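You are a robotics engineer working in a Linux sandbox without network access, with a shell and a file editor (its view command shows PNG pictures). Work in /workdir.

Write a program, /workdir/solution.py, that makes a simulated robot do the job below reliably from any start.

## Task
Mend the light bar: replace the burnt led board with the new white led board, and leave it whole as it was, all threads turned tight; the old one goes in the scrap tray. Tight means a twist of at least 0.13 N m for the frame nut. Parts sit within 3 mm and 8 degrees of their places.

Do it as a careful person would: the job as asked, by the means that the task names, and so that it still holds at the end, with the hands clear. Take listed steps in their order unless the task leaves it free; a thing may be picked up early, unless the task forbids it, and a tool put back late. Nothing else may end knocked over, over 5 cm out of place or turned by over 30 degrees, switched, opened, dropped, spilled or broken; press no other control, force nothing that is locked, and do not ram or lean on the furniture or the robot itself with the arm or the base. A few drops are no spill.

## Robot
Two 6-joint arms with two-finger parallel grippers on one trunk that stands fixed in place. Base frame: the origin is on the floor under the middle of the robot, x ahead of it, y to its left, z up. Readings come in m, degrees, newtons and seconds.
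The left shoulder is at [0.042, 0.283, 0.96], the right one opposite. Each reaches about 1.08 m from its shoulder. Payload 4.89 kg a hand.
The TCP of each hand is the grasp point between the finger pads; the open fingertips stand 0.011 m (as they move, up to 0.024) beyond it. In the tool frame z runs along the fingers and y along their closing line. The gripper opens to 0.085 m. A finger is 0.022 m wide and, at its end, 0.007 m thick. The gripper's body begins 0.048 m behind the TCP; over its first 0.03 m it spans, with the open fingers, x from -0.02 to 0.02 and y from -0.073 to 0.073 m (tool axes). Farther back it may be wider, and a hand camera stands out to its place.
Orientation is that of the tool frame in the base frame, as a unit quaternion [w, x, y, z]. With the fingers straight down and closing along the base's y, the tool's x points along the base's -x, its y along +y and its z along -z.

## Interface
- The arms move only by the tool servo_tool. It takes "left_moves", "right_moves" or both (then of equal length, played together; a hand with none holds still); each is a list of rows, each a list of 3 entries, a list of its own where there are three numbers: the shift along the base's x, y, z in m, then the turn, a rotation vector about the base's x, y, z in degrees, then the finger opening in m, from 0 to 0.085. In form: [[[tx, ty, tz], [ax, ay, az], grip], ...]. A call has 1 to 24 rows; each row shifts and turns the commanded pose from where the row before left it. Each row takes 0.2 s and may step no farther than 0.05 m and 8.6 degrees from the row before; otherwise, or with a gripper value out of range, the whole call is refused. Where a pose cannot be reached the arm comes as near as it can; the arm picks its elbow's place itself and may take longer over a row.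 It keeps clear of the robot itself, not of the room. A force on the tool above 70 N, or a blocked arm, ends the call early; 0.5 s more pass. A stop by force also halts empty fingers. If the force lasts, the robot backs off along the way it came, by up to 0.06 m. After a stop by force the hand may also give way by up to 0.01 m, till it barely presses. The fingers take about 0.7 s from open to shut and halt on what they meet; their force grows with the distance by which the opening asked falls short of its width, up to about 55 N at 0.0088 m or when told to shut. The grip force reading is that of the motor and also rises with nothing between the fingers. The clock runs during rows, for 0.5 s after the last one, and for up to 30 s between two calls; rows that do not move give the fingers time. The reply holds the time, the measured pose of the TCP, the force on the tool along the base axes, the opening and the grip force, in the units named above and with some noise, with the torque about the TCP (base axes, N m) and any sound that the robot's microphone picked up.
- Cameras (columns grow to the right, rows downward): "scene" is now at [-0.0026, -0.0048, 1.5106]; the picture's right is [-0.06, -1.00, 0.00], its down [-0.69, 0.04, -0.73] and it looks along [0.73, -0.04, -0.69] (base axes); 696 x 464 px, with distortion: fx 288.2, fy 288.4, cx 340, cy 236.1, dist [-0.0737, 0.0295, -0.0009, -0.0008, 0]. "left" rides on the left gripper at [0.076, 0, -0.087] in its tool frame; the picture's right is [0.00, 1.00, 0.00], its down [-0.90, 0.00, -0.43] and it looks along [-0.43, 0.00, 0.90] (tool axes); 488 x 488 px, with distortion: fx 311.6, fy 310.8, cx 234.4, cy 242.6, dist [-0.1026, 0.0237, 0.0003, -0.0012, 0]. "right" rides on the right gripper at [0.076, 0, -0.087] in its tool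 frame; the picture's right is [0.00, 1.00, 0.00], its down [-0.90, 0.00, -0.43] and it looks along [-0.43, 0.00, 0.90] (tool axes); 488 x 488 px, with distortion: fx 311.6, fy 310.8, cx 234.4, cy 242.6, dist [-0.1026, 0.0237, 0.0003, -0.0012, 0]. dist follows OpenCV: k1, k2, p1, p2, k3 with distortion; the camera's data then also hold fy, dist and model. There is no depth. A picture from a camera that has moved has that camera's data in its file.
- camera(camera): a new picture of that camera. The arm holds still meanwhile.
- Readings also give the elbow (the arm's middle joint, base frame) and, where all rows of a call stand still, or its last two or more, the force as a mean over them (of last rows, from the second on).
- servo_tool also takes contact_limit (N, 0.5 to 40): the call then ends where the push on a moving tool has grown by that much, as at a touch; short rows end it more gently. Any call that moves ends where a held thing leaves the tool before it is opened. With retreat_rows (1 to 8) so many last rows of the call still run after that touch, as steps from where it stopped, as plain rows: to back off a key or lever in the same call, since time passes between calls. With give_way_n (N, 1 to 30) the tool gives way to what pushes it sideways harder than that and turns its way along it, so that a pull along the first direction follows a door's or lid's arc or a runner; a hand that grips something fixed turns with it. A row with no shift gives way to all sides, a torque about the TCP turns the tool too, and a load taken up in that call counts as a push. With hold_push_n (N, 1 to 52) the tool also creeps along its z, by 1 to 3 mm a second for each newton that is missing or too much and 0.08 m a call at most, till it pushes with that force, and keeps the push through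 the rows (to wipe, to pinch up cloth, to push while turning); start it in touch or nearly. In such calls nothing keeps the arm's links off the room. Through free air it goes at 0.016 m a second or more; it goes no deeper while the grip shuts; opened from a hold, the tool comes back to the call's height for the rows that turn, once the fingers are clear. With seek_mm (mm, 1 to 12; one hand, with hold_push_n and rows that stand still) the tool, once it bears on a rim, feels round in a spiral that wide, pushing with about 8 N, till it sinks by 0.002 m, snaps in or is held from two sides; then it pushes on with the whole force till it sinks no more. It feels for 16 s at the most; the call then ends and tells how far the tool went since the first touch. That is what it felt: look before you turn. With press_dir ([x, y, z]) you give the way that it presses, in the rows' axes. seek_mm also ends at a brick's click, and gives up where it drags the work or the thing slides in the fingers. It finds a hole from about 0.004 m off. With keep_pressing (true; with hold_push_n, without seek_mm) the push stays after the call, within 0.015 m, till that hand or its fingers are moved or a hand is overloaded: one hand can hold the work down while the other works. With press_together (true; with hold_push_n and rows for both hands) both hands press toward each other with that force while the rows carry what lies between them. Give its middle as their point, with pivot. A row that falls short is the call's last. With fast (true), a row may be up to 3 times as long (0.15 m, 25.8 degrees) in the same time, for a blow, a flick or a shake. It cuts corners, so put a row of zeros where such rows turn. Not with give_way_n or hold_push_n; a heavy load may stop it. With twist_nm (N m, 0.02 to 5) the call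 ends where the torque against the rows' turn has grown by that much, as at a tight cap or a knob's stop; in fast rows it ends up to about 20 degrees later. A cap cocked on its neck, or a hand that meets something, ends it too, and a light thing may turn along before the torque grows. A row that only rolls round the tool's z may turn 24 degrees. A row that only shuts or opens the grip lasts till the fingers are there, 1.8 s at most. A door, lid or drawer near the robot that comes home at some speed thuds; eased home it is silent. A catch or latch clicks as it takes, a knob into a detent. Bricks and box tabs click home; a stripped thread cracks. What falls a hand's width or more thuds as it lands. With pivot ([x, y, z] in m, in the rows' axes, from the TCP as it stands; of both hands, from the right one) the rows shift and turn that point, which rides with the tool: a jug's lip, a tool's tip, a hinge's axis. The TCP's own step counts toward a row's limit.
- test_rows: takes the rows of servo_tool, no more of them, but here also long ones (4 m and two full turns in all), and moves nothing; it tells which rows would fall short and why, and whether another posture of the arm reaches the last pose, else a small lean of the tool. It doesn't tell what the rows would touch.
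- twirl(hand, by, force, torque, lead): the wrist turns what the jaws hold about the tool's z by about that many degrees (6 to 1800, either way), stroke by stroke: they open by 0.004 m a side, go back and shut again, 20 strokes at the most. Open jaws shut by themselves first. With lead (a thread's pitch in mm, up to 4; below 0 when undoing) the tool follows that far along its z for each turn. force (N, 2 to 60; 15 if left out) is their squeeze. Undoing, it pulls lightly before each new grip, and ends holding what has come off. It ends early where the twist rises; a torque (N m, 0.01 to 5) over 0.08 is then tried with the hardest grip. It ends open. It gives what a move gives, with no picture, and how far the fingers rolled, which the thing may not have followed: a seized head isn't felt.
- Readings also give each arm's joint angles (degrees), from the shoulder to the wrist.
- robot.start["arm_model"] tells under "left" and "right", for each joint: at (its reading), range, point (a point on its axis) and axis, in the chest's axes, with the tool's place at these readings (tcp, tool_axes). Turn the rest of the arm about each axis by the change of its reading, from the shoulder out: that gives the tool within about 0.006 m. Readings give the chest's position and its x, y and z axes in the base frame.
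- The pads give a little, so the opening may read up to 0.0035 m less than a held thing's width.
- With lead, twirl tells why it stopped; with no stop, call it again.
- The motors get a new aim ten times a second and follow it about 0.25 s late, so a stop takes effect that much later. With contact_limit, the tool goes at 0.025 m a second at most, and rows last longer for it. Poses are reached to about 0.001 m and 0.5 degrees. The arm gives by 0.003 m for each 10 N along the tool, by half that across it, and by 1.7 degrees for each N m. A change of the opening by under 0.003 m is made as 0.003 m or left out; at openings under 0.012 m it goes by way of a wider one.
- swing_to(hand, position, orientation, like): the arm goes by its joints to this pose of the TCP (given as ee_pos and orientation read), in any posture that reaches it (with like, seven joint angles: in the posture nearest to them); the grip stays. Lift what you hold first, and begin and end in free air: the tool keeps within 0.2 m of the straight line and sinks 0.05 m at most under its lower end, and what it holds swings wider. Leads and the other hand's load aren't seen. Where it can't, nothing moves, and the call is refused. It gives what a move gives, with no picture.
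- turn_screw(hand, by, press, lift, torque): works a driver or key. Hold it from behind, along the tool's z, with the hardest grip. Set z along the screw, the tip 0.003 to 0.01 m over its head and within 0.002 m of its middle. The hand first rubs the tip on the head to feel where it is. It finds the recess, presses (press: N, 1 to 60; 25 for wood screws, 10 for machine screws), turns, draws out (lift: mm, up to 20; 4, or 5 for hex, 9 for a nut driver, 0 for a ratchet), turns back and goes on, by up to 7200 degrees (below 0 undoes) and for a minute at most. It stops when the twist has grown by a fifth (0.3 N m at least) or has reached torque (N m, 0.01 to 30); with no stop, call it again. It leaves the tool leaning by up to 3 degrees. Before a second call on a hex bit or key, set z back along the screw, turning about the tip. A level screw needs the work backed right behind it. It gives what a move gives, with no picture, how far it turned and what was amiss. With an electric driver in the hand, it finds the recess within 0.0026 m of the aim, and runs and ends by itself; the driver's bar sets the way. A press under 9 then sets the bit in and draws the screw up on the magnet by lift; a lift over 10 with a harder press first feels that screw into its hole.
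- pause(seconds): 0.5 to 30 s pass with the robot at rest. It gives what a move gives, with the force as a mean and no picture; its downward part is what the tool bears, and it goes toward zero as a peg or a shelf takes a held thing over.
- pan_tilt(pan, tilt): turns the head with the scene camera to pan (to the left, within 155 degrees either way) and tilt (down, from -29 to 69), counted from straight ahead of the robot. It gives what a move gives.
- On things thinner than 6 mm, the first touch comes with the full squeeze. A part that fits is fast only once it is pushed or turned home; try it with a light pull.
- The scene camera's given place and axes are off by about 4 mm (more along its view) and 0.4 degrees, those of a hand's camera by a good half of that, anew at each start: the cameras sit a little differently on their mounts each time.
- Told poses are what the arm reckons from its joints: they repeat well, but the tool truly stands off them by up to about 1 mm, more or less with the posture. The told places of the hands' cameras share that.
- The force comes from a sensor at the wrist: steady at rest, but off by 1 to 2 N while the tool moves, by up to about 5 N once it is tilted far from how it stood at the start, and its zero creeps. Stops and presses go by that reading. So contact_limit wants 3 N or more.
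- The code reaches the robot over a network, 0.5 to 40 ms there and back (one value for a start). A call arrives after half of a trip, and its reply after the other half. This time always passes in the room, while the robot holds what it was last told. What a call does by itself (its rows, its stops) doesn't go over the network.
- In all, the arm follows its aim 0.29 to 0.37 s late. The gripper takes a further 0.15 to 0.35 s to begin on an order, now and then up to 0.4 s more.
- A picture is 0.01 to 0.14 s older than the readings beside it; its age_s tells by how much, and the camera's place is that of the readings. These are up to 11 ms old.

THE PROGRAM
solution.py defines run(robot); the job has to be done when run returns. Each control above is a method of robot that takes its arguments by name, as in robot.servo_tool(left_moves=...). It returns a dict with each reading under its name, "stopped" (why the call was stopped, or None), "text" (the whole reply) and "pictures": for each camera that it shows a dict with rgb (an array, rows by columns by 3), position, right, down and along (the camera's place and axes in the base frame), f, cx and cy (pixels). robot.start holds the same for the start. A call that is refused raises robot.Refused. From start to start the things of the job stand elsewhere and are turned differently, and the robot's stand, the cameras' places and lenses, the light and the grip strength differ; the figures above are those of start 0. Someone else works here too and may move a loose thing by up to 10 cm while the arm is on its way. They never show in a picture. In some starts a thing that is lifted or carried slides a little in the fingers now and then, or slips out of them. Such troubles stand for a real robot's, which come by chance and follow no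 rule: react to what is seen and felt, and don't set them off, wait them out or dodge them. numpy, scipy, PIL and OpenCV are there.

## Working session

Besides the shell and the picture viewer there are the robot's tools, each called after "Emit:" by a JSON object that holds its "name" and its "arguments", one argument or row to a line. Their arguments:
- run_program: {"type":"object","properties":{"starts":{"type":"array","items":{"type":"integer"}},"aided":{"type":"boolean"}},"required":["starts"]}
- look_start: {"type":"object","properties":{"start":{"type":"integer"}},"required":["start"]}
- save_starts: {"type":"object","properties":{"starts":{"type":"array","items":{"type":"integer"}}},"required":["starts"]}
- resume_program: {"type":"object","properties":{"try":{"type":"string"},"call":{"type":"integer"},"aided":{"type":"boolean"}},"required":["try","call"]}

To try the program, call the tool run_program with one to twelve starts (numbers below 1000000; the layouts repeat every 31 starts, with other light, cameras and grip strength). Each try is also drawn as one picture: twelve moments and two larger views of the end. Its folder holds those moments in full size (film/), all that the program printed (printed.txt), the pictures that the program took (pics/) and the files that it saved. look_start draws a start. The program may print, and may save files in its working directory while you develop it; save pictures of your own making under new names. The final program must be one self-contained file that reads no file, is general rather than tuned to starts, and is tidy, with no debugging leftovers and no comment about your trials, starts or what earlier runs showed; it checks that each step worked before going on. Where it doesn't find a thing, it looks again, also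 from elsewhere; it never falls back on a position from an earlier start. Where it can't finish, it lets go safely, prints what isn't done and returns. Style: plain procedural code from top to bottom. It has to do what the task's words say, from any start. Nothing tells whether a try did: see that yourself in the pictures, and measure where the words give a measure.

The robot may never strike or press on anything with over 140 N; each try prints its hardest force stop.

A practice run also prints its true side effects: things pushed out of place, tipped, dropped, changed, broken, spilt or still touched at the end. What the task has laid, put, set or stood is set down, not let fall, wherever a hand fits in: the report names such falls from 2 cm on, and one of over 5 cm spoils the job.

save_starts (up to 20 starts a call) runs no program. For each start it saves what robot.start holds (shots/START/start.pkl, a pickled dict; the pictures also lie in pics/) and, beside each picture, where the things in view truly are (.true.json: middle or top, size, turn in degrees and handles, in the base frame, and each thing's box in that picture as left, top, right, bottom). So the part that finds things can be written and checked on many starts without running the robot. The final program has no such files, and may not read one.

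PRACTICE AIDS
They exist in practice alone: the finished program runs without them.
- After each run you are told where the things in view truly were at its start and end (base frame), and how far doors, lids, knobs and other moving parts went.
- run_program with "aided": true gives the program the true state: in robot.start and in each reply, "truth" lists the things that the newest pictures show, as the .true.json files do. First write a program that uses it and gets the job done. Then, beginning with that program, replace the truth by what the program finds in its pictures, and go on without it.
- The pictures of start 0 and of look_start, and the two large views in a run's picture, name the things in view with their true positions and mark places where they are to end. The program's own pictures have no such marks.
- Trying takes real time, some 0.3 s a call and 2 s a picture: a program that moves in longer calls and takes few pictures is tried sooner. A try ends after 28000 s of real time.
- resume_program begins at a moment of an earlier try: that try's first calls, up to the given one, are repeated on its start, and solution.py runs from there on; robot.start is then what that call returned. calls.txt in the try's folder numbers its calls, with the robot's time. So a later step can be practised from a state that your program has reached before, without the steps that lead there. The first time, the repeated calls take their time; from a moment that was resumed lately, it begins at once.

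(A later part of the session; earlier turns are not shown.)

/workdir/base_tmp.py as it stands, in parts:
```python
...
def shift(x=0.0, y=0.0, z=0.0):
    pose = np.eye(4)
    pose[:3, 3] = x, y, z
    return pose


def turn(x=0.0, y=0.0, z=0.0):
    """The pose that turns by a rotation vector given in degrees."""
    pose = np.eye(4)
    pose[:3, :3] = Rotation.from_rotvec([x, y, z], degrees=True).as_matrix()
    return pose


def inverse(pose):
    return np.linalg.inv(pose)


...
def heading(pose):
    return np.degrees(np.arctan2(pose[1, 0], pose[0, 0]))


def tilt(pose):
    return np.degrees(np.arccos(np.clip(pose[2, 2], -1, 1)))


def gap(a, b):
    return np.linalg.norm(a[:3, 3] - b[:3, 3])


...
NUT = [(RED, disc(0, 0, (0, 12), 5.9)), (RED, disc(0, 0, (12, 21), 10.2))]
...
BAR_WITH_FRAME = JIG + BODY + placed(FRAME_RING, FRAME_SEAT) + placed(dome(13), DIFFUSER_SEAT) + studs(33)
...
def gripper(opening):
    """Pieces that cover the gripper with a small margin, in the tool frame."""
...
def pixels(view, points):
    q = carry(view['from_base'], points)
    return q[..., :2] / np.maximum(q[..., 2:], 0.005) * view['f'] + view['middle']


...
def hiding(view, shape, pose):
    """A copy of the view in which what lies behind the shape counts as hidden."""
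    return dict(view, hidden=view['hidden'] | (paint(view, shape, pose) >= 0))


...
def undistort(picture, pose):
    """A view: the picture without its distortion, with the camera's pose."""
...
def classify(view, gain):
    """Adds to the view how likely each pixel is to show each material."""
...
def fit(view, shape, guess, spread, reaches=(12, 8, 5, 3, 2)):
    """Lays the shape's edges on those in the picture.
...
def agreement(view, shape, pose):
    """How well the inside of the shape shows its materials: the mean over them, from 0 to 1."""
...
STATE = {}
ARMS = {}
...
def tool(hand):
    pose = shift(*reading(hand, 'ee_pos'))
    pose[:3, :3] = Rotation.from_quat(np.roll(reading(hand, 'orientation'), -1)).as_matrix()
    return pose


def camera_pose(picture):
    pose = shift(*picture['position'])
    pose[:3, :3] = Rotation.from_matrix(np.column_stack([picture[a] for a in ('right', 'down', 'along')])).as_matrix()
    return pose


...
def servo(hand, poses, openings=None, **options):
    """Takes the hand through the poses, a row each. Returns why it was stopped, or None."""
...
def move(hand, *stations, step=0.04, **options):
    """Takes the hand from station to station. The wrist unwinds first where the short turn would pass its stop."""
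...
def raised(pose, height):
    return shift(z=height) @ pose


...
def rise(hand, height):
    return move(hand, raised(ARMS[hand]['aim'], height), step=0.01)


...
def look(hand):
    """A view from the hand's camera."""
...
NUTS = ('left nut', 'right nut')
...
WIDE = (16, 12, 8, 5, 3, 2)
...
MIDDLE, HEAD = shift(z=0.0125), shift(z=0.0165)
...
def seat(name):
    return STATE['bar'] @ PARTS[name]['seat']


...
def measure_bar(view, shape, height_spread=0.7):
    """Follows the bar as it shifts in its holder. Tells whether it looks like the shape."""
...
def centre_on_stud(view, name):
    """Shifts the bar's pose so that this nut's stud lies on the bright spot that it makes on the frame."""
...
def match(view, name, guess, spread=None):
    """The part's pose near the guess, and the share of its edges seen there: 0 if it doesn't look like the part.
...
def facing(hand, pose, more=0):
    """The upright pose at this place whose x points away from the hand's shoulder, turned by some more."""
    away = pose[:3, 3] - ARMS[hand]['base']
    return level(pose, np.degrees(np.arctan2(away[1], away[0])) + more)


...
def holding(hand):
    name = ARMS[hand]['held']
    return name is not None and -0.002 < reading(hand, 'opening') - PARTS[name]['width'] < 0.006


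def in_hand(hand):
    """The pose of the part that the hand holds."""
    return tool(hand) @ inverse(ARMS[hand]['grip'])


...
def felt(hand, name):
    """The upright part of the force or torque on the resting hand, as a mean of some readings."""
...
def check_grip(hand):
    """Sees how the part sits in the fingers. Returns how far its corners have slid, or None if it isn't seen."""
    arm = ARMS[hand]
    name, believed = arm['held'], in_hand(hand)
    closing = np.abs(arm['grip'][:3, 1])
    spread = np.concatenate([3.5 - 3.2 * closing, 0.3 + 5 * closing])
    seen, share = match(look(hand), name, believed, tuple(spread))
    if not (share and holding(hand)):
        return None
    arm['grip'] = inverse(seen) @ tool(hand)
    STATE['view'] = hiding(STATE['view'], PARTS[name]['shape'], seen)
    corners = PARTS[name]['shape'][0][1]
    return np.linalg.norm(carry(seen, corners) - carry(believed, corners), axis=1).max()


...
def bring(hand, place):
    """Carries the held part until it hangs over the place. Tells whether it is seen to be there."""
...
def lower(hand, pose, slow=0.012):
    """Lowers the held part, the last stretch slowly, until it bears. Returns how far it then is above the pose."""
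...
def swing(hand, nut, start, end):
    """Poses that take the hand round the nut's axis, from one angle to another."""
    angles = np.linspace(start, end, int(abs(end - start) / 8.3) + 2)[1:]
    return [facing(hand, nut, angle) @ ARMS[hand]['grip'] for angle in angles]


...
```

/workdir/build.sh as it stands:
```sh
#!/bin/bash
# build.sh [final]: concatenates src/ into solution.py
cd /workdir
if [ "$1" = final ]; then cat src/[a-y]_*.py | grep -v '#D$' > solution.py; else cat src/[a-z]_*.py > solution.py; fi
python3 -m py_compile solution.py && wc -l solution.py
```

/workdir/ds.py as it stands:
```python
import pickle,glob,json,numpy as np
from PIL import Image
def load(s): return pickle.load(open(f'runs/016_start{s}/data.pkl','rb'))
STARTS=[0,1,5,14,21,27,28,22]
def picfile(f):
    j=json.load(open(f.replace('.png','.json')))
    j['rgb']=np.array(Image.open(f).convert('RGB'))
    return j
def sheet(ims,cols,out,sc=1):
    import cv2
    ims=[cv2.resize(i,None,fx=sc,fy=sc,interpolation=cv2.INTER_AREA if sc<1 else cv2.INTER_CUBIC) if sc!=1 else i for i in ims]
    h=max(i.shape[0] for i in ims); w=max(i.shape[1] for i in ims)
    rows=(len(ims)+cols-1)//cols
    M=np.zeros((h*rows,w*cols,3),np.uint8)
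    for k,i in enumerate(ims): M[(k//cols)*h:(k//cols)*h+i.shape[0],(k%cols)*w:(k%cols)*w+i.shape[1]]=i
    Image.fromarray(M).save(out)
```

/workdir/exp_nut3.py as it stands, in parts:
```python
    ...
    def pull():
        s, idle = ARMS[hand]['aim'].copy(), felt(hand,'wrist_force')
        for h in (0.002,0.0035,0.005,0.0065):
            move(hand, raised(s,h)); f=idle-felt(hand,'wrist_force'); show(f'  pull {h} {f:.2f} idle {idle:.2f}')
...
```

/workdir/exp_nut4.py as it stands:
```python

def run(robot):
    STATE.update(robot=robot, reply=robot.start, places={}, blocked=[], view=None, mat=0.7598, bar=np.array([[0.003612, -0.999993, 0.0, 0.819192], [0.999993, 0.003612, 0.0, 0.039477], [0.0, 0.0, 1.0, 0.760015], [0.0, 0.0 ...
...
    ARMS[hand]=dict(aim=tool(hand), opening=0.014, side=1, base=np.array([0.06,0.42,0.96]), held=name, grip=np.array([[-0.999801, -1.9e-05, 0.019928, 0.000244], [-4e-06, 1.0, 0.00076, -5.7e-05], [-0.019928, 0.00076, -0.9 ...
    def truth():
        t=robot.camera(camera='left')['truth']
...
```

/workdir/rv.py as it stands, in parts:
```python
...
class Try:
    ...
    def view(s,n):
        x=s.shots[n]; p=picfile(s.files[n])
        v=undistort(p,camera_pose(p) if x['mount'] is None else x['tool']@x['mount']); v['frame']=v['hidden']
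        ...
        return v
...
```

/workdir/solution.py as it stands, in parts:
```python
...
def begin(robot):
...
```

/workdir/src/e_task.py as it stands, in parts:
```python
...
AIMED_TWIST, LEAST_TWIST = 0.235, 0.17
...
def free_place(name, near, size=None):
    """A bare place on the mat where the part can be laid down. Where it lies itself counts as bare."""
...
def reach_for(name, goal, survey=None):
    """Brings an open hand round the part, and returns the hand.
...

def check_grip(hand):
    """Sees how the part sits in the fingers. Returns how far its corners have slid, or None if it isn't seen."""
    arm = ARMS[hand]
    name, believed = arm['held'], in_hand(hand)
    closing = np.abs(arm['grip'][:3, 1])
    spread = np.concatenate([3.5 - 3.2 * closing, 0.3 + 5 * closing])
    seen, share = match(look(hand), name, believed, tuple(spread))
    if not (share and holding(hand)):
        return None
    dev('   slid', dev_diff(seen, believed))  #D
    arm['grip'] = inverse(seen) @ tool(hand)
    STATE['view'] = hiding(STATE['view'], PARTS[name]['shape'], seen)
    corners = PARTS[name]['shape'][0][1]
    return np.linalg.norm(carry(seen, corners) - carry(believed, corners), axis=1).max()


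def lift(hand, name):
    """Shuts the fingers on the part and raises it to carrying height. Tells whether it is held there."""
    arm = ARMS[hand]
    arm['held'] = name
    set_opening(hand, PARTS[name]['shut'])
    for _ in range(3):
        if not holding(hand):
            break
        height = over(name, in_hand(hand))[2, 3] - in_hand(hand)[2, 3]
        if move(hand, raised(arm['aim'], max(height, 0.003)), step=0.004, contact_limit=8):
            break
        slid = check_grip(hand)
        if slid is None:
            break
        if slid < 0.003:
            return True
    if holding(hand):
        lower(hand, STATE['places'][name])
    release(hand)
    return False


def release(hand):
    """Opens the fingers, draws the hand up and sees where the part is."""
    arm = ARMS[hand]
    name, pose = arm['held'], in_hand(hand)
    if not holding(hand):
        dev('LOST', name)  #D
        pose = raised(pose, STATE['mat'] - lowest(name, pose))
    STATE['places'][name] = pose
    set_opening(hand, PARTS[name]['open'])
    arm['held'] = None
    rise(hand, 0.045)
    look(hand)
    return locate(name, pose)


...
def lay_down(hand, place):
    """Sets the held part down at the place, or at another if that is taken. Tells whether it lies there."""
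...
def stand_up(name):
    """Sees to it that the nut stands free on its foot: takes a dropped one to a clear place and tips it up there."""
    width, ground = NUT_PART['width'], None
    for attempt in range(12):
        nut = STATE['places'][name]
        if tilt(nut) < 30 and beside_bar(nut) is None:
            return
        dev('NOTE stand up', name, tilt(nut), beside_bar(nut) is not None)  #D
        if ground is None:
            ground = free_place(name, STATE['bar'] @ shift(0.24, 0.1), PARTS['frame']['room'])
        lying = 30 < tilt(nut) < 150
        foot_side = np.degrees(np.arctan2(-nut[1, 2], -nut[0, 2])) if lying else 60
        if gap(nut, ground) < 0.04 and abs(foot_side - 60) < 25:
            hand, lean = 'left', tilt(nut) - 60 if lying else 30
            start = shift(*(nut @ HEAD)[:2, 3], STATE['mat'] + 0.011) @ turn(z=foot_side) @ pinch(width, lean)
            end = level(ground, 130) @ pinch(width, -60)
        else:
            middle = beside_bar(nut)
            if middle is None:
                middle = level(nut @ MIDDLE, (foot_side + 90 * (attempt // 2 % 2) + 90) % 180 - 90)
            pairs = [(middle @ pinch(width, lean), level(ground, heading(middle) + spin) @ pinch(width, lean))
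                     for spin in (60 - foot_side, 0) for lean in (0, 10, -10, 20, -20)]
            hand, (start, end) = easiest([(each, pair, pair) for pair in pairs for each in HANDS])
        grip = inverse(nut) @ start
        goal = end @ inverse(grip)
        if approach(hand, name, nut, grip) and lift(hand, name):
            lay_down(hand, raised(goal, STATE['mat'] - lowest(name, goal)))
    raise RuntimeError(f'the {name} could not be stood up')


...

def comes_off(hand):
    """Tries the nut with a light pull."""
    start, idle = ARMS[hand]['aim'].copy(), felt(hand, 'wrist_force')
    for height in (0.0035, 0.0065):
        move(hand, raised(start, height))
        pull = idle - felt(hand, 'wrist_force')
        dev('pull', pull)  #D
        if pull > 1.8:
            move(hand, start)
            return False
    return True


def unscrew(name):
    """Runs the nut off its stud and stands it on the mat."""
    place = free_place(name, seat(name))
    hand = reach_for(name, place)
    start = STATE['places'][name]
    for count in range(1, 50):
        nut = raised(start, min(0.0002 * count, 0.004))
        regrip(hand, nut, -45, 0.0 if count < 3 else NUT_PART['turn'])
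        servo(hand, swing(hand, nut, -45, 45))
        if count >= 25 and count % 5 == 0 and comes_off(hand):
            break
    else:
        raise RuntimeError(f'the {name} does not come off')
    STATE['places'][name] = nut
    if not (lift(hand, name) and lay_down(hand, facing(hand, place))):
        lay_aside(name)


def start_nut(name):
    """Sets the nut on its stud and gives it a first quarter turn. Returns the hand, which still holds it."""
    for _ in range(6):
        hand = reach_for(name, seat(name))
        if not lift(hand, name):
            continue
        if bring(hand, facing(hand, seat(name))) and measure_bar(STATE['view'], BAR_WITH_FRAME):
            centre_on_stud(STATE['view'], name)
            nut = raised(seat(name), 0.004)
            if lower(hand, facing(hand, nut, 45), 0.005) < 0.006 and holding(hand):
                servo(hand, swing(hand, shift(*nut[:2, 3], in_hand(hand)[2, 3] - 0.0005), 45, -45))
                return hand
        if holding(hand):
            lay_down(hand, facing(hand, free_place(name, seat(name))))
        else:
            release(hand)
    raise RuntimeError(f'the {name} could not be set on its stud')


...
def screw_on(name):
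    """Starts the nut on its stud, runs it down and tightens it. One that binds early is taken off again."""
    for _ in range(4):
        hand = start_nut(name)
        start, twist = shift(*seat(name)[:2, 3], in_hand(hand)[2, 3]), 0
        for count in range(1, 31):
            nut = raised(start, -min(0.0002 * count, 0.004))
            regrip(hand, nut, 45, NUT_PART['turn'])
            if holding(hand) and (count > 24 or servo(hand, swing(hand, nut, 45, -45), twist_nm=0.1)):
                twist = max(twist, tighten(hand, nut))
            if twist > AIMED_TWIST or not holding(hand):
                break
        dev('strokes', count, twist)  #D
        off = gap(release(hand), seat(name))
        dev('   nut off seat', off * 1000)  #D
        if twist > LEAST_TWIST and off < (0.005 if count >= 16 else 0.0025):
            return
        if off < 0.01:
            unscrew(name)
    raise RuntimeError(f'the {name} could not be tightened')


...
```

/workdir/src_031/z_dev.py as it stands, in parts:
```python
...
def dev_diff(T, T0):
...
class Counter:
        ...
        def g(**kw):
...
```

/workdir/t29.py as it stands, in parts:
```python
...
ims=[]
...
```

```bash
cd /workdir; python3 - <<'EOF'
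import pickle,numpy as np
x=pickle.load(open('runs/034_start227/shots.pkl','rb'))[417]
L=lambda a:'np.array('+repr(np.round(a,6).tolist())+')'
s=f'''
def run(robot):
    STATE.update(robot=robot, reply=robot.start, places={{}}, blocked=[], view=None, mat=0.7598, bar={L(x['bar'])})
    hand,name='left','right nut'
    ARMS[hand]=dict(aim=tool(hand), opening=0.014, side=1, base=np.array([0.06,0.42,0.96]), held=name, grip={L(x['grip'])}, mount={L(x['mount'])}, gain={L(x['gain'])}, parked=False)
    def truth():
        t=robot.camera(camera='left')['truth']
        nut=min((x for x in t if 'nut' in x['name']),key=lambda x:x['centre'][1]); return nut['centre'],nut['tilt'],nut['yaw']
    print('slid at touch',check_grip(hand),tilt(in_hand(hand)),truth())
    rise(hand,0.008)
    print('bring',bring(hand,facing(hand,seat(name))),tilt(in_hand(hand)),truth())
    print(measure_bar(STATE['view'],BAR_WITH_FRAME)); centre_on_stud(STATE['view'],name)
    nut=raised(seat(name),0.004)
    print('lower',lower(hand,facing(hand,nut,45),0.005),truth())
    nut=shift(*nut[:2,3],in_hand(hand)[2,3]-0.0005)
    for a,b in ((45,25),(25,0),(0,-45)):
        servo(hand,swing(hand,nut,a,b))
        s,idle=ARMS[hand]['aim'].copy(),felt(hand,'wrist_force'); pulls=[]
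        for h in (0.002,0.0035,0.0065):
            move(hand,raised(s,h)); pulls.append(round(float(idle-felt(hand,'wrist_force')),2))
        t=truth(); move(hand,s); print(b,'idle',round(idle,2),'pull',pulls,t,'back',truth())
'''
open('exp_nut4.py','w').write(s)
EOF
(cat base_tmp.py; cat exp_nut4.py) > solution.py; python3 -m py_compile solution.py
```

```text
(no output)
```

Emit:
{"name": "resume_program", "arguments": {
  "try": "034_start227",
  "call": 420,
  "aided": true
}}

```text
start 227: the program ran to its end; ended at 1073 s after 69 calls; force stops 0; side effects: lightbar nut1 is still touched; picture: runs/039_start227/film.png
truly, at the start (base frame, m): white led board middle [0.701, -0.133, 0.771], turned 119.0 degrees; opal diffuser middle [0.82, 0.04, 0.791], turned -90.0 degrees; clamp frame middle [0.82, 0.04, 0.788], turned -90.0 degrees; frame nut middle [0.82, 0.126, 0.803], turned -90.0 degrees; frame nut middle [0.82, -0.046, 0.803], turned -90.0 degrees; lightbar scrap top [0.822, -0.215, 0.764], turned -90.0 degrees; light bar board middle [0.775, 0.04, 0.759], turned -90.0 degrees; scrap tray middle [0.822, -0.215, 0.773], turned -90.0 degrees; light bar housing middle [0.82, 0.04, 0.779], turned -90.0 degrees
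truly, at the end (base frame, m): opal diffuser middle [0.82, 0.039, 0.791], turned -90.0 degrees; clamp frame middle [0.819, 0.039, 0.788], turned -90.0 degrees; frame nut middle [0.82, 0.125, 0.803], turned 121.0 degrees; frame nut middle [0.819, -0.047, 0.81], turned -77.0 degrees; burnt led board middle [0.822, -0.215, 0.771], turned -90.0 degrees; lightbar scrap top [0.822, -0.215, 0.764], turned -90.0 degrees; light bar housing middle [0.82, 0.039, 0.779], turned -90.0 degrees; light bar board middle [0.775, 0.04, 0.759], turned -90.0 degrees; light bar leaflet middle [0.976, 0.04, 0.883], turned -90.0 degrees; scrap tray middle [0.822, -0.215, 0.773], turned -90.0 degrees; computer mouse middle [1.05, -0.235, 0.769], turned -84.0 degrees; stylus middle [0.966, -0.35, 0.753], turned -78.0 degrees; keyboard middle [1.15, 0.04, 0.763], turned -88.0 degrees; sticky notes middle [0.97, 0.31, 0.755], turned -97.0 degrees; water bottle middle [1.17, -0.26, 0.856], turned -90.0 degrees; lid middle [1.17, -0.26, 0.96], turned -90.0 degrees
slid at touch 0.0011129033356347443 0.24750342328314037 ([0.82, -0.046, 0.81], 17, 13.0)
bring True 0.46077152771761365 ([0.819, -0.047, 0.818], 17, -32.0)
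True
lower 0.0012230972237674553 ([0.82, -0.046, 0.81], 17, 13.0)
25 idle 3.3 pull [2.83, 3.37, 3.73] ([0.819, -0.047, 0.816], 17, -7.0) back ([0.819, -0.047, 0.809], 17, -7.0)
0 idle 3.3 pull [2.8, 3.17, 3.57] ([0.82, -0.047, 0.815], 17, -32.0) back ([0.82, -0.047, 0.81], 17, -32.0)
-45 idle 2.9 pull [2.77, 2.73, 3.23] ([0.819, -0.047, 0.815], 16, -77.0) back ([0.819, -0.047, 0.81], 16, -77.0)
```

```bash
cd /workdir && cat > t33.py <<'EOF'
from rv import *
import rv
rv.dev=lambda *a:None
S=Try('runs/034_start227'); ims=[]
for n in (333,336,408,414,417):
    v=S.view(n); x=S.shots[n]
    T=x['tool']@inverse(x['grip']) if x['held'] else x['places']['right nut']
    u=pixels(v,(T@MIDDLE)[:3,3]).astype(int)
    im=(255*(v['rgb']/255)**.6).astype(np.uint8)[u[1]-55:u[1]+55,u[0]-48:u[0]+48]
    ims.append(cv2.resize(im,None,fx=3,fy=3,interpolation=cv2.INTER_CUBIC))
    if x['held']:
        for t in (-20,-10,0,10,20):
            G=x['tool']@shift(z=0.0204)@turn(y=t)@shift(z=-0.0204)@inverse(x['grip'])
            closing=np.abs(x['grip'][:3,1]); p,s=fit(v,NUT,G,tuple(np.concatenate([3.5-3.2*closing,0.3+5*closing])),WIDE)
            print(n,t,f'share {s:.2f} tilt {tilt(p):.1f} agree {agreement(v,NUT,p):.2f}',dev_diff(p,T)[[0,2,4]])
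cv2.imwrite('o.png',np.hstack(ims)[...,::-1])
EOF
python3 t33.py
```

```text
333 -20 share 0.76 tilt 19.5 agree 0.99 [  4.34   1.6  -19.55]
333 -10 share 0.78 tilt 10.0 agree 0.99 [  2.9   -0.47 -10.07]
333 0 share 1.00 tilt 0.6 agree 0.99 [-0.39  0.01  0.52]
333 10 share 0.81 tilt 6.4 agree 0.98 [-2.01  0.59  6.37]
333 20 share 0.45 tilt 19.4 agree 0.96 [-4.61  1.96 19.32]
336 -20 share 0.76 tilt 19.9 agree 0.99 [  4.9    1.1  -19.97]
336 -10 share 0.79 tilt 9.8 agree 0.99 [ 3.01 -0.62 -9.82]
336 0 share 1.00 tilt 0.2 agree 0.99 [ 0.27 -0.53  0.1 ]
336 10 share 0.73 tilt 8.8 agree 0.97 [-2.51  0.68  8.72]
336 20 share 0.41 tilt 19.5 agree 0.95 [-4.46  2.   19.49]
414 -20 share 0.76 tilt 19.8 agree 0.99 [  4.21   1.31 -19.72]
414 -10 share 0.76 tilt 10.2 agree 0.99 [  2.52  -0.51 -10.1 ]
414 0 share 1.00 tilt 1.0 agree 0.99 [-0.98  0.06  1.11]
414 10 share 1.00 tilt 5.0 agree 0.99 [-1.09 -0.67  5.09]
414 20 share 0.51 tilt 17.7 agree 0.95 [-5.29  1.97 17.75]
417 -20 share 0.74 tilt 19.5 agree 0.98 [  4.99   1.1  -19.66]
417 -10 share 0.76 tilt 9.8 agree 0.98 [  2.31   0.41 -10.  ]
417 0 share 0.97 tilt 0.5 agree 0.98 [-0.05  0.23 -0.66]
417 10 share 0.70 tilt 6.9 agree 0.97 [-1.76  0.49  6.7 ]
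417 20 share 0.49 tilt 17.8 agree 0.94 [-5.17  2.48 17.62]
```

View /workdir/o.png

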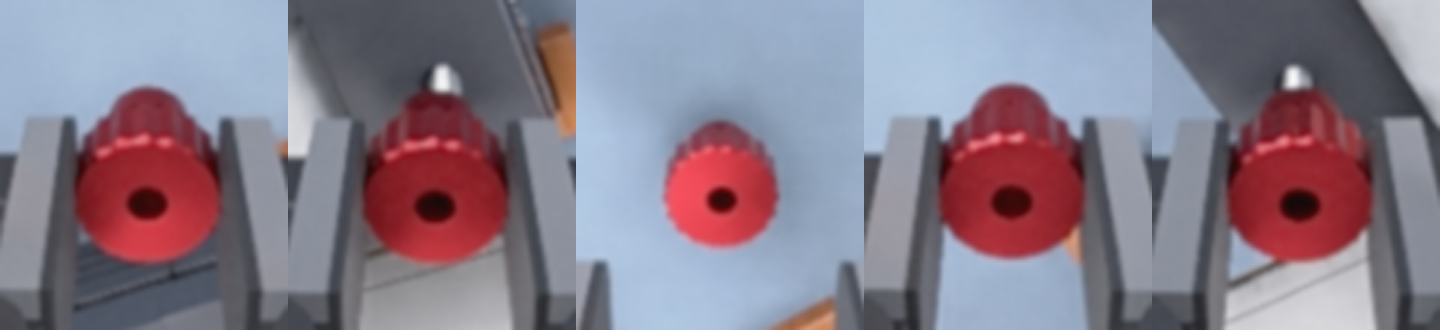

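```bash
cd /workdir && ls runs/039_start227/pics | grep png | head -8; cat > t34.py <<'EOF'
from rv import *
import rv
rv.dev=lambda *a:None
S=Try('runs/034_start227'); v0=S.view(417); x=S.shots[417]; ims=[]
fs=[f for f in sorted(glob.glob('runs/039_start227/pics/*_left.png')) if not os.path.basename(f).startswith('000')]
for f in [fs[0],fs[2]]:
    p=picfile(f); tool_=camera_pose(p)@inverse(x['mount'])
    v=undistort(p,tool_@x['mount']); v=hiding(v,gripper(.02),tool_); classify(v,x['gain'])
    T=tool_@inverse(x['grip']); u=pixels(v,(T@MIDDLE)[:3,3]).astype(int)
    im=(255*(v['rgb']/255)**.6).astype(np.uint8)[u[1]-55:u[1]+55,u[0]-48:u[0]+48]
    ims.append(cv2.resize(im,None,fx=4,fy=4,interpolation=cv2.INTER_CUBIC))
    for t in (-20,-10,0,10,20):
        G=tool_@shift(z=0.0204)@turn(y=t)@shift(z=-0.0204)@inverse(x['grip'])
        closing=np.abs(x['grip'][:3,1]); p,s=fit(v,NUT,G,tuple(np.concatenate([3.5-3.2*closing,0.3+5*closing])),WIDE)
        print(t,f'share {s:.2f} tilt {tilt(p):.1f} agree {agreement(v,NUT,p):.2f}',dev_diff(p,T)[[0,2,4]])
cv2.imwrite('o.png',np.hstack(ims)[...,::-1])
EOF
python3 t34.py
```

```text
476_left.png
477_left.png
481_left.png
482_left.png
486_left.png
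503_left.png
505_left.png
522_left.png
-20 share 0.78 tilt 19.2 agree 0.98 [  6.18   0.81 -19.85]
-10 share 0.72 tilt 9.4 agree 0.98 [  3.85  -0.3  -10.03]
0 share 0.55 tilt 0.1 agree 0.94 [ 1.1  -0.05 -0.53]
10 share 0.44 tilt 10.7 agree 0.91 [-1.75  1.08 10.14]
20 share 0.35 tilt 19.5 agree 0.88 [-4.33  2.74 18.89]
-20 share 0.81 tilt 19.3 agree 0.98 [  6.12   0.84 -19.88]
-10 share 0.80 tilt 10.0 agree 0.98 [  4.05  -0.26 -10.65]
0 share 0.55 tilt 0.5 agree 0.93 [ 0.73  0.11 -0.09]
10 share 0.47 tilt 10.1 agree 0.90 [-2.19  1.2   9.49]
20 share 0.27 tilt 19.7 agree 0.87 [-4.55  2.54 19.11]
```

View /workdir/o.png

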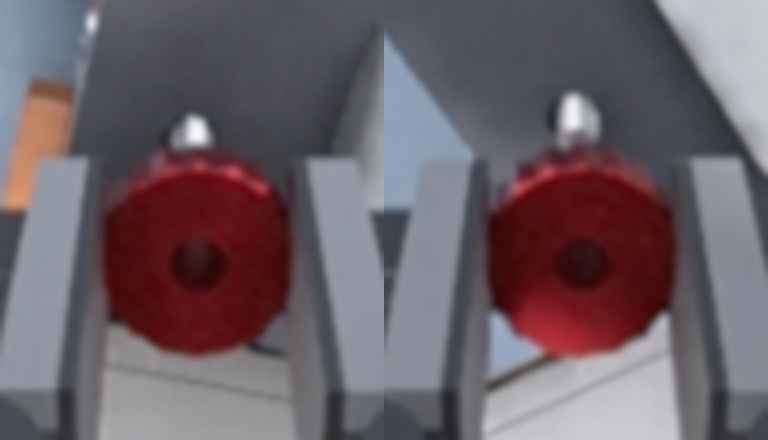

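```bash
cd /workdir && cp -r src src_034 && python3 - <<'EOF'
s=open('src/e_task.py').read()
old=s[s.index("    closing = np.abs(arm['grip'][:3, 1])"):s.index("    if not (share and holding(hand)):")]
new='''    closing, view = np.abs(arm['grip'][:3, 1]), look(hand)
    spread = np.concatenate([3.5 - 3.2 * closing, 0.3 + 5 * closing])
    fits = [match(view, name, believed @ HEAD @ turn(*slant * closing) @ inverse(HEAD), tuple(spread))
            for slant in ((0, -12, 12, -24, 24) if name in NUTS else [0])]
    seen, share = max(fits, key=lambda found: found[1] + 0.1 * (found is fits[0]))
'''
s=s.replace(old,new)
open('src/e_task.py','w').write(s)
EOF
cat src/[a-d]_*.py src/e_task.py | grep -v '#D$' > base_tmp.py; (cat base_tmp.py; cat exp_nut4.py) > solution.py; python3 -m py_compile solution.py
cat > t35.py <<'EOF'
from rv import *
import rv,sys
rv.dev=lambda *a:None
res=[]
for d in sorted(glob.glob('runs/03[134]_start*')):
    S=Try(d)
    for n,x in S.shots.items():
        if x['held'] in NUTS and x['opening']>0.018:
            v=S.view(n); b=x['tool']@inverse(x['grip']); c=np.abs(x['grip'][:3,1]); sp=tuple(np.concatenate([3.5-3.2*c,0.3+5*c]))
            f=[match(v,x['held'],b@HEAD@turn(*s*c)@inverse(HEAD),sp) for s in (0,-12,12,-24,24)]
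            res.append((f[0][1]-max(g[1] for g in f[1:]),f[0][1],d[5:],n,round(tilt(b)),[round(g[1],2) for g in f]))
res.sort(); print(len(res))
for r in res[:10]: print(f'{r[0]:.2f}',r[2:5],[float(a) for a in r[5]])
print(np.percentile([r[1] for r in res],[0,1,5,25,50]))
EOF
python3 t35.py
```

```text
305
-0.00 ('033_start215', 440, 0) [0.94, 0.94, 0.74, 0.83, 0.55]
-0.00 ('033_start220', 453, 0) [0.97, 0.72, 0.97, 0.58, 0.76]
0.00 ('031_start206', 435, 91) [1.0, 1.0, 0.71, 0.88, 0.51]
0.00 ('031_start206', 438, 0) [1.0, 1.0, 0.71, 0.85, 0.51]
0.00 ('033_start215', 437, 68) [1.0, 1.0, 0.7, 0.88, 0.0]
0.00 ('033_start218', 439, 90) [1.0, 0.74, 1.0, 0.57, 0.88]
0.00 ('033_start218', 442, 0) [1.0, 0.74, 1.0, 0.61, 0.88]
0.00 ('034_start227', 459, 90) [1.0, 0.71, 1.0, 0.0, 0.91]
0.00 ('034_start227', 462, 0) [1.0, 0.74, 1.0, 0.56, 0.91]
0.00 ('034_start247', 434, 90) [1.0, 0.68, 1.0, 0.0, 0.81]
[0.63 0.79 0.92 0.97 1.  ]
```

Emit:
{"name": "resume_program", "arguments": {
  "try": "034_start227",
  "call": 420,
  "aided": true
}}

```text
start 227: the program crashed; ended at 1030 s after 26 calls; force stops 0; side effects: lightbar nut1 is still touched; picture: runs/040_start227/film.png
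truly, at the start (base frame, m): white led board middle [0.701, -0.133, 0.771], turned 119.0 degrees; opal diffuser middle [0.82, 0.04, 0.791], turned -90.0 degrees; clamp frame middle [0.82, 0.04, 0.788], turned -90.0 degrees; frame nut middle [0.82, 0.126, 0.803], turned -90.0 degrees; frame nut middle [0.82, -0.046, 0.803], turned -90.0 degrees; lightbar scrap top [0.822, -0.215, 0.764], turned -90.0 degrees; light bar board middle [0.775, 0.04, 0.759], turned -90.0 degrees; scrap tray middle [0.822, -0.215, 0.773], turned -90.0 degrees; light bar housing middle [0.82, 0.04, 0.779], turned -90.0 degrees
truly, at the end (base frame, m): opal diffuser middle [0.82, 0.039, 0.791], turned -90.0 degrees; clamp frame middle [0.819, 0.039, 0.788], turned -90.0 degrees; frame nut middle [0.82, 0.125, 0.803], turned 121.0 degrees; frame nut middle [0.815, -0.044, 0.843], turned 8.0 degrees; burnt led board middle [0.822, -0.215, 0.771], turned -90.0 degrees; lightbar scrap top [0.822, -0.215, 0.764], turned -90.0 degrees; light bar housing middle [0.82, 0.039, 0.779], turned -90.0 degrees; light bar board middle [0.775, 0.04, 0.759], turned -90.0 degrees; light bar leaflet middle [0.976, 0.04, 0.883], turned -90.0 degrees; scrap tray middle [0.822, -0.215, 0.773], turned -90.0 degrees; computer mouse middle [1.05, -0.235, 0.769], turned -84.0 degrees; keyboard middle [1.15, 0.04, 0.763], turned -88.0 degrees; stylus middle [0.966, -0.35, 0.753], turned -78.0 degrees; sticky notes middle [0.97, 0.31, 0.755], turned -97.0 degrees; water bottle middle [1.17, -0.26, 0.856], turned -90.0 degrees; lid middle [1.17, -0.26, 0.96], turned -90.0 degrees
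slid at touch 0.00748030390699789 23.04960966644453 ([0.82, -0.046, 0.81], 17, 13.0)
bring False 19.16933865981364 ([0.818, -0.045, 0.849], 14, 6.0)
True
lower 0.03694020339238724 ([0.815, -0.044, 0.843], 10, 8.0)
Traceback (most recent call last):
  File "solution.py", line 1389, in run
    servo(hand,swing(hand,nut,a,b))
    ~~~~~^^^^^^^^^^^^^^^^^^^^^^^^^^
  File "solution.py", line 444, in servo
    STATE['reply'] = STATE['robot'].servo_tool(**{f'{hand}_moves': rows}, **options)
                     ~~~~~~~~~~~~~~~~~~~~~~~~~^^^^^^^^^^^^^^^^^^^^^^^^^^^^^^^^^^^^^^
Refused: row 1 steps farther than a row can; nothing moved
```

```bash
cd /workdir && cp src_034/e_task.py src/e_task.py && python3 - <<'EOF'
s=open('src/e_task.py').read()
old=s[s.index("def check_grip(hand):"):s.index("    dev('   slid'")]
new='''def check_grip(hand):
    """Sees how the part sits in the fingers.

    Returns how far its corners have slid, or None if it isn't seen there or is a nut that has tipped.
    """
    arm = ARMS[hand]
    name, believed, view = arm['held'], in_hand(hand), look(hand)
    closing = np.abs(arm['grip'][:3, 1])
    spread = tuple(np.concatenate([3.5 - 3.2 * closing, 0.3 + 5 * closing]))
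    seen, share = match(view, name, believed, spread)
    tipped = [believed @ HEAD @ turn(*slant * closing) @ inverse(HEAD) for slant in (-24, -12, 12, 24) if name in NUTS]
    if not (share and holding(hand)) or any(match(view, name, pose, spread)[1] > share + 0.1 for pose in tipped):
        dev('NOTE grip not seen or tipped', name, share)  #D
        return None
'''
s=s.replace(old,new)
old=s[s.index("def comes_off(hand):"):s.index("    for height in (0.0035, 0.0065):")]
new='''def comes_off(hand, idle):
    """Tries the nut with a light pull. idle is the upright force that the hand feels when it is free."""
    start = ARMS[hand]['aim'].copy()
'''
s=s.replace(old,new)
s=s.replace("count % 5 == 0 and comes_off(hand):","count % 5 == 0 and comes_off(hand, felt(hand, 'wrist_force')):")
old=s[s.index("def start_nut(name):"):s.index("        if holding(hand):\n            lay_down(hand, facing(hand, free_place(name, seat(name))))")]
new='''def start_nut(name):
    """Sets the nut on its stud and turns it till its thread holds. Returns the hand, which is still on it."""
    for _ in range(6):
        hand = reach_for(name, seat(name))
        if not lift(hand, name):
            continue
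        if bring(hand, facing(hand, seat(name))) and measure_bar(STATE['view'], BAR_WITH_FRAME):
            centre_on_stud(STATE['view'], name)
            nut, idle = raised(seat(name), 0.004), felt(hand, 'wrist_force')
            if lower(hand, facing(hand, nut, 45), 0.005) < 0.006 and holding(hand):
                servo(hand, swing(hand, shift(*nut[:2, 3], in_hand(hand)[2, 3] - 0.0005), 45, -45))
                if holding(hand) and not comes_off(hand, idle):
                    return hand
'''
s=s.replace(old,new)
open('src/e_task.py','w').write(s)

import pickle,numpy as np
sh=pickle.load(open('runs/034_start227/shots.pkl','rb')); x=sh[417]; r=[v for k,v in sh.items() if v['hand']=='right'][-1]
L=lambda a:'np.array('+repr(np.round(a,6).tolist())+')'
t=f'''
def _run(robot):
    begin(robot); STATE.update(mat=0.7598, bar={L(x['bar'])})
    hand,name='left','right nut'
    ARMS[hand].update(opening=0.014, held=name, grip={L(x['grip'])}, mount={L(x['mount'])}, gain={L(x['gain'])})
    ARMS['right'].update(mount={L(r['mount'])}, gain={L(r['gain'])}, parked=True)
    STATE['places'].update({{n:seat(n) for n in NUTS}})
    look(hand)
    servo(hand, swing(hand, shift(*seat(name)[:2, 3], in_hand(hand)[2, 3] - 0.0005), 45, -45))
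    print(comes_off(hand,0.2))
    lay_down(hand, facing(hand, free_place(name, seat(name))))
    hand=start_nut(name)
    nut=shift(*seat(name)[:2,3],in_hand(hand)[2,3])
    for a,b in ((-45,-15),(-15,10),(10,30),(30,45),(45,60)):
        servo(hand,swing(hand,nut,a,b)); s=ARMS[hand]['aim'].copy()
        off=comes_off(hand,0.2); print(b,off)
        if off: break
'''
open('exp_nut5.py','w').write(t)
EOF
./build.sh; cat exp_nut5.py >> solution.py; python3 -m py_compile solution.py
```

```text
1447 solution.py
```

Emit:
{"name": "resume_program", "arguments": {
  "try": "034_start227",
  "call": 420,
  "aided": true
}}

```text
start 227: the program ran to its end; ended at 1098 s after 72 calls; force stops 0; side effects: lightbar nut1 is still touched; picture: runs/041_start227/film.png
truly, at the start (base frame, m): white led board middle [0.701, -0.133, 0.771], turned 119.0 degrees; opal diffuser middle [0.82, 0.04, 0.791], turned -90.0 degrees; clamp frame middle [0.82, 0.04, 0.788], turned -90.0 degrees; frame nut middle [0.82, 0.126, 0.803], turned -90.0 degrees; frame nut middle [0.82, -0.046, 0.803], turned -90.0 degrees; lightbar scrap top [0.822, -0.215, 0.764], turned -90.0 degrees; light bar board middle [0.775, 0.04, 0.759], turned -90.0 degrees; scrap tray middle [0.822, -0.215, 0.773], turned -90.0 degrees; light bar housing middle [0.82, 0.04, 0.779], turned -90.0 degrees
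truly, at the end (base frame, m): opal diffuser middle [0.819, 0.038, 0.791], turned -90.0 degrees; clamp frame middle [0.819, 0.038, 0.788], turned -90.0 degrees; frame nut middle [0.819, 0.125, 0.803], turned 121.0 degrees; frame nut middle [0.818, -0.047, 0.814], turned 13.0 degrees; burnt led board middle [0.822, -0.215, 0.771], turned -90.0 degrees; lightbar scrap top [0.822, -0.215, 0.764], turned -90.0 degrees; light bar housing middle [0.819, 0.039, 0.779], turned -90.0 degrees; light bar board middle [0.775, 0.04, 0.759], turned -90.0 degrees; light bar leaflet middle [0.976, 0.04, 0.883], turned -90.0 degrees; scrap tray middle [0.822, -0.215, 0.773], turned -90.0 degrees; computer mouse middle [1.05, -0.235, 0.769], turned -84.0 degrees; stylus middle [0.966, -0.35, 0.753], turned -78.0 degrees; keyboard middle [1.15, 0.04, 0.763], turned -88.0 degrees; sticky notes middle [0.97, 0.31, 0.755], turned -97.0 degrees; water bottle middle [1.17, -0.26, 0.856], turned -90.0 degrees; lid middle [1.17, -0.26, 0.96], turned -90.0 degrees
True
-15 False
10 False
30 False
45 True
```

```bash
cd /workdir && grep -E "pull|NOTE|lowered|LOST|stud|STOP|slid" runs/041_start227/log.txt | cut -c1-130
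```

```text
#7 1018.3 pull 0.07
#11 1022.2 pull 0.57
#14 1027.2 NOTE grip not seen or tipped right nut 0.67
#17 1032.7       . l 8 {'contact_limit': 3.5} [740.90 -45.70 797.50] e  op 20.00 F [0.40 1.10 1.60] Tz 0.05 el 58.60 STOP stopped 
#17 1032.7 lowered 0.63 [0.52 0.51 -0.64 -0.11 -0.13 0.15]
#30 1049.2    slid [0.94 0.03 -0.67 -0.00 0.26 -0.00]
#33 1054.3    slid [0.16 0.03 0.25 -0.01 -0.67 0.00]
#33 1054.3    stud 0.57 [0.60 0.60]
#39 1062.9       . l 5 {'contact_limit': 3.5} [818.70 -47.00 834.80] e  op 20.00 F [1.10 0.80 0.90] Tz 0.06 el 28.70 STOP stopped 
#39 1062.9 lowered 0.23 [-0.81 0.13 -0.23 0.06 0.17 -0.18]
#44 1069.7 pull 4.77
#50 1076.1 pull 4.97
#56 1082.4 pull 5.90
#62 1088.5 pull 4.97
#68 1094.5 pull 0.07
#72 1098.4 pull 0.83
```

```bash
cd /workdir; cat > t36.py <<'EOF'
from rv import *
for d in sorted(glob.glob('runs/0[23]*_start*')):
    if not os.path.exists(d+'/shots.pkl') or d[5:8] in ('020','021','022','028','029','030'): continue
    sh=pickle.load(open(d+'/shots.pkl','rb'))
    if not sh: continue
    ns=sorted(sh); lastheld={}
    log=open(d+'/log.txt').read().split('\n'); lost=[(int(l.split()[0][1:]),' '.join(l.split()[3:])) for l in log if ' LOST ' in l]
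    for i,(a,b) in enumerate(zip(ns,ns[1:])):
        for name,P in sh[a]['places'].items():
            Q=sh[b]['places'].get(name)
            recent=[sh[k]['held'] for k in ns[max(i-2,0):i+2]]
            if Q is None or name in recent or 'wedged' in name or 'wedged board' in recent or gap(P,Q)<0.015: continue
            if any(n==name and -5<a-k<14 for k,n in lost): continue
            f=lambda T:np.round((inverse(sh[b]['bar'])@T)[:3,3]*1000).astype(int)
            print(d[5:],a,name,f(P),'->',f(Q),'tilt',round(tilt(Q)),'dh',round((heading(Q)-heading(P)+90)%180-90))
EOF
python3 t36.py
```

```text
023_start79 240 frame [242  95   0] -> [231   3   0] tilt 0 dh 17
026_start30 331 right nut [-84  78   1] -> [ 23 103   6] tilt 71 dh 1
026_start6 295 left nut [86 78  0] -> [23 59 11] tilt 89 dh 60
027_start31 408 right nut [-85  79   0] -> [-180   65   11] tilt 90 dh 81
031_start202 324 frame [241  -1   0] -> [214  55   1] tilt 0 dh 0
031_start206 404 right nut [-83  78   0] -> [ 20 105  10] tilt 89 dh -29
032_start0 378 burnt board [-254   -3    3] -> [ 3 95 -5] tilt 0 dh 0
032_start12 432 burnt board [-253   -3    4] -> [-27  94  -2] tilt 0 dh 0
032_start13 375 burnt board [-123  103    3] -> [-244   -1   -4] tilt 0 dh 6
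032_start20 379 burnt board [-273   15    4] -> [ 2 92 -3] tilt 0 dh 2
033_start215 404 right nut [-87  77   0] -> [ 21 118   6] tilt 70 dh -2
033_start218 408 right nut [-85  79   0] -> [-144   59   10] tilt 90 dh 66
034_start247 401 right nut [-84  76   1] -> [-137  114   11] tilt 88 dh 86
```

```bash
cd /workdir && python3 - <<'EOF'
s=open('src/e_task.py').read()
s=s.replace("""        dev('LOST', name)  #D
""","""        dev('LOST', name)  #D
        print(f'The {name} is not in the fingers.')
""")
s=s.replace("""        if ground is None:
            ground =""","""        if ground is None:
            print(f'The {name} has fallen over or off.')
            ground =""")
s=s.replace("""        if twist > LEAST_TWIST and off < (0.005 if count >= 16 else 0.0025):
            return
""","""        if twist > LEAST_TWIST and off < (0.005 if count >= 16 else 0.0025):
            print(f'The {name} is tight: {twist:.2f} N m.')
            return
""")
open('src/e_task.py','w').write(s)
EOF
./build.sh final; awk 'length>120{print FILENAME": "FNR}' solution.py; grep -nE "dev|DEV|open\(|truth|pickle|#D|TODO|trial|start [0-9]|layout" solution.py; python3 - <<'EOF'
import ast,re,collections
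src=open('/workdir/solution.py').read(); t=ast.parse(src)
uses=collections.Counter(n.id for n in ast.walk(t) if isinstance(n,ast.Name) and isinstance(n.ctx,ast.Load))
top=[]
for n in t.body:
    if isinstance(n,ast.FunctionDef): top.append(n.name)
    elif isinstance(n,ast.Assign): top+=[x.id for tg in n.targets for x in ast.walk(tg) if isinstance(x,ast.Name)]
    elif isinstance(n,(ast.Import,ast.ImportFrom)): top+=[a.asname or a.name for a in n.names]
print('unused top-level:',[n for n in top if not uses[n]])
for f in t.body:
    if isinstance(f,ast.FunctionDef):
        st={n.id for n in ast.walk(f) if isinstance(n,ast.Name) and isinstance(n.ctx,ast.Store)}|{a.arg for a in f.args.args}
        ld={n.id for n in ast.walk(f) if isinstance(n,ast.Name) and isinstance(n.ctx,ast.Load)}
        if st-ld-{'_'}: print(f.name,'unused',st-ld-{'_'})
        if st&set(top): print(f.name,'shadows',st&set(top))
import builtins
allst={n.id for n in ast.walk(t) if isinstance(n,ast.Name) and isinstance(n.ctx,ast.Store)}|{a.arg for n in ast.walk(t) if isinstance(n,(ast.FunctionDef,ast.Lambda)) for a in n.args.args+[x for x in (n.args.vararg,n.args.kwarg) if x]}|{n.name for n in ast.walk(t) if isinstance(n,(ast.FunctionDef,ast.ExceptHandler)) and n.name}
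print('undefined:',[u for u in uses if u not in allst and u not in top and not hasattr(builtins,u)])
print('blank runs:',len(re.findall(r'\n{4,}',src)),'trailing ws:',len(re.findall(r' +\n',src)))
EOF
grep -n "^#" solution.py | cut -c1-125; tail -c 300 solution.py; cp solution.py final_a.py; md5sum solution.py
```

```text
1378 solution.py
unused top-level: ['run']
undefined: []
blank runs: 0 trailing ws: 0
15:# ---------------------------------------------------------------- poses (4 x 4 matrices)
61:# ---------------------------------------------------------------- shapes of the parts
62:# A shape is a list of convex pieces (material, corner points), in the order in which they cover
63:# each other. Its origin is the middle of its underside and its x runs along its length.
159:# ---------------------------------------------------------------- pictures
213:# Mean and spread of each material's log brightness, log red over green and log blue over green.
373:# ---------------------------------------------------------------- arms
570:# ---------------------------------------------------------------- finding things
575:# width         the part's width between the pads
576:# open, shut    the openings asked to get round it and to hold it; clear, turn: the same for a nut's strokes
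577:# hold, leeway  where the fingertips go on it, and shifts from there for when they are cramped
578:# across        the turn of the hand against the part
579:# carry         its height over the mat on the way
580:# room          the space that it needs on the mat (mm)
581:# seat          its place in the bar; under, whole: the bar's shape without and with it
608:# The middle of a nut and of its head, and how a nut may rest: upright, on its side or on its head.
852:# ---------------------------------------------------------------- handling parts
1117:# ---------------------------------------------------------------- the steps of the job
lem:
        print(f'Stopped because {problem}.')
        print('Not done:', ', '.join(f"{step.__name__.replace('_', ' ')} {name}" for step, name in steps))
    try:
        let_go()
    except (RuntimeError, robot.Refused) as problem:
        print(f'The hands are not clear, because {problem}.')


9aba63f7df578e946b57a33fe0c23702  solution.py
```

```bash
cd /workdir && python3 - <<'EOF'
s=open('src/e_task.py').read().rstrip('\n')+'\n'; open('src/e_task.py','w').write(s)
EOF
./build.sh final; tail -c 60 solution.py | od -c | tail -3; cp solution.py final_a.py; md5sum solution.py
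```

```text
1376 solution.py
0000040   c   l   e   a   r   ,       b   e   c   a   u   s   e       {
0000060   p   r   o   b   l   e   m   }   .   '   )  \n
0000074
d011908dfa1a90ea1251108e2f2f1bd6  solution.py
```

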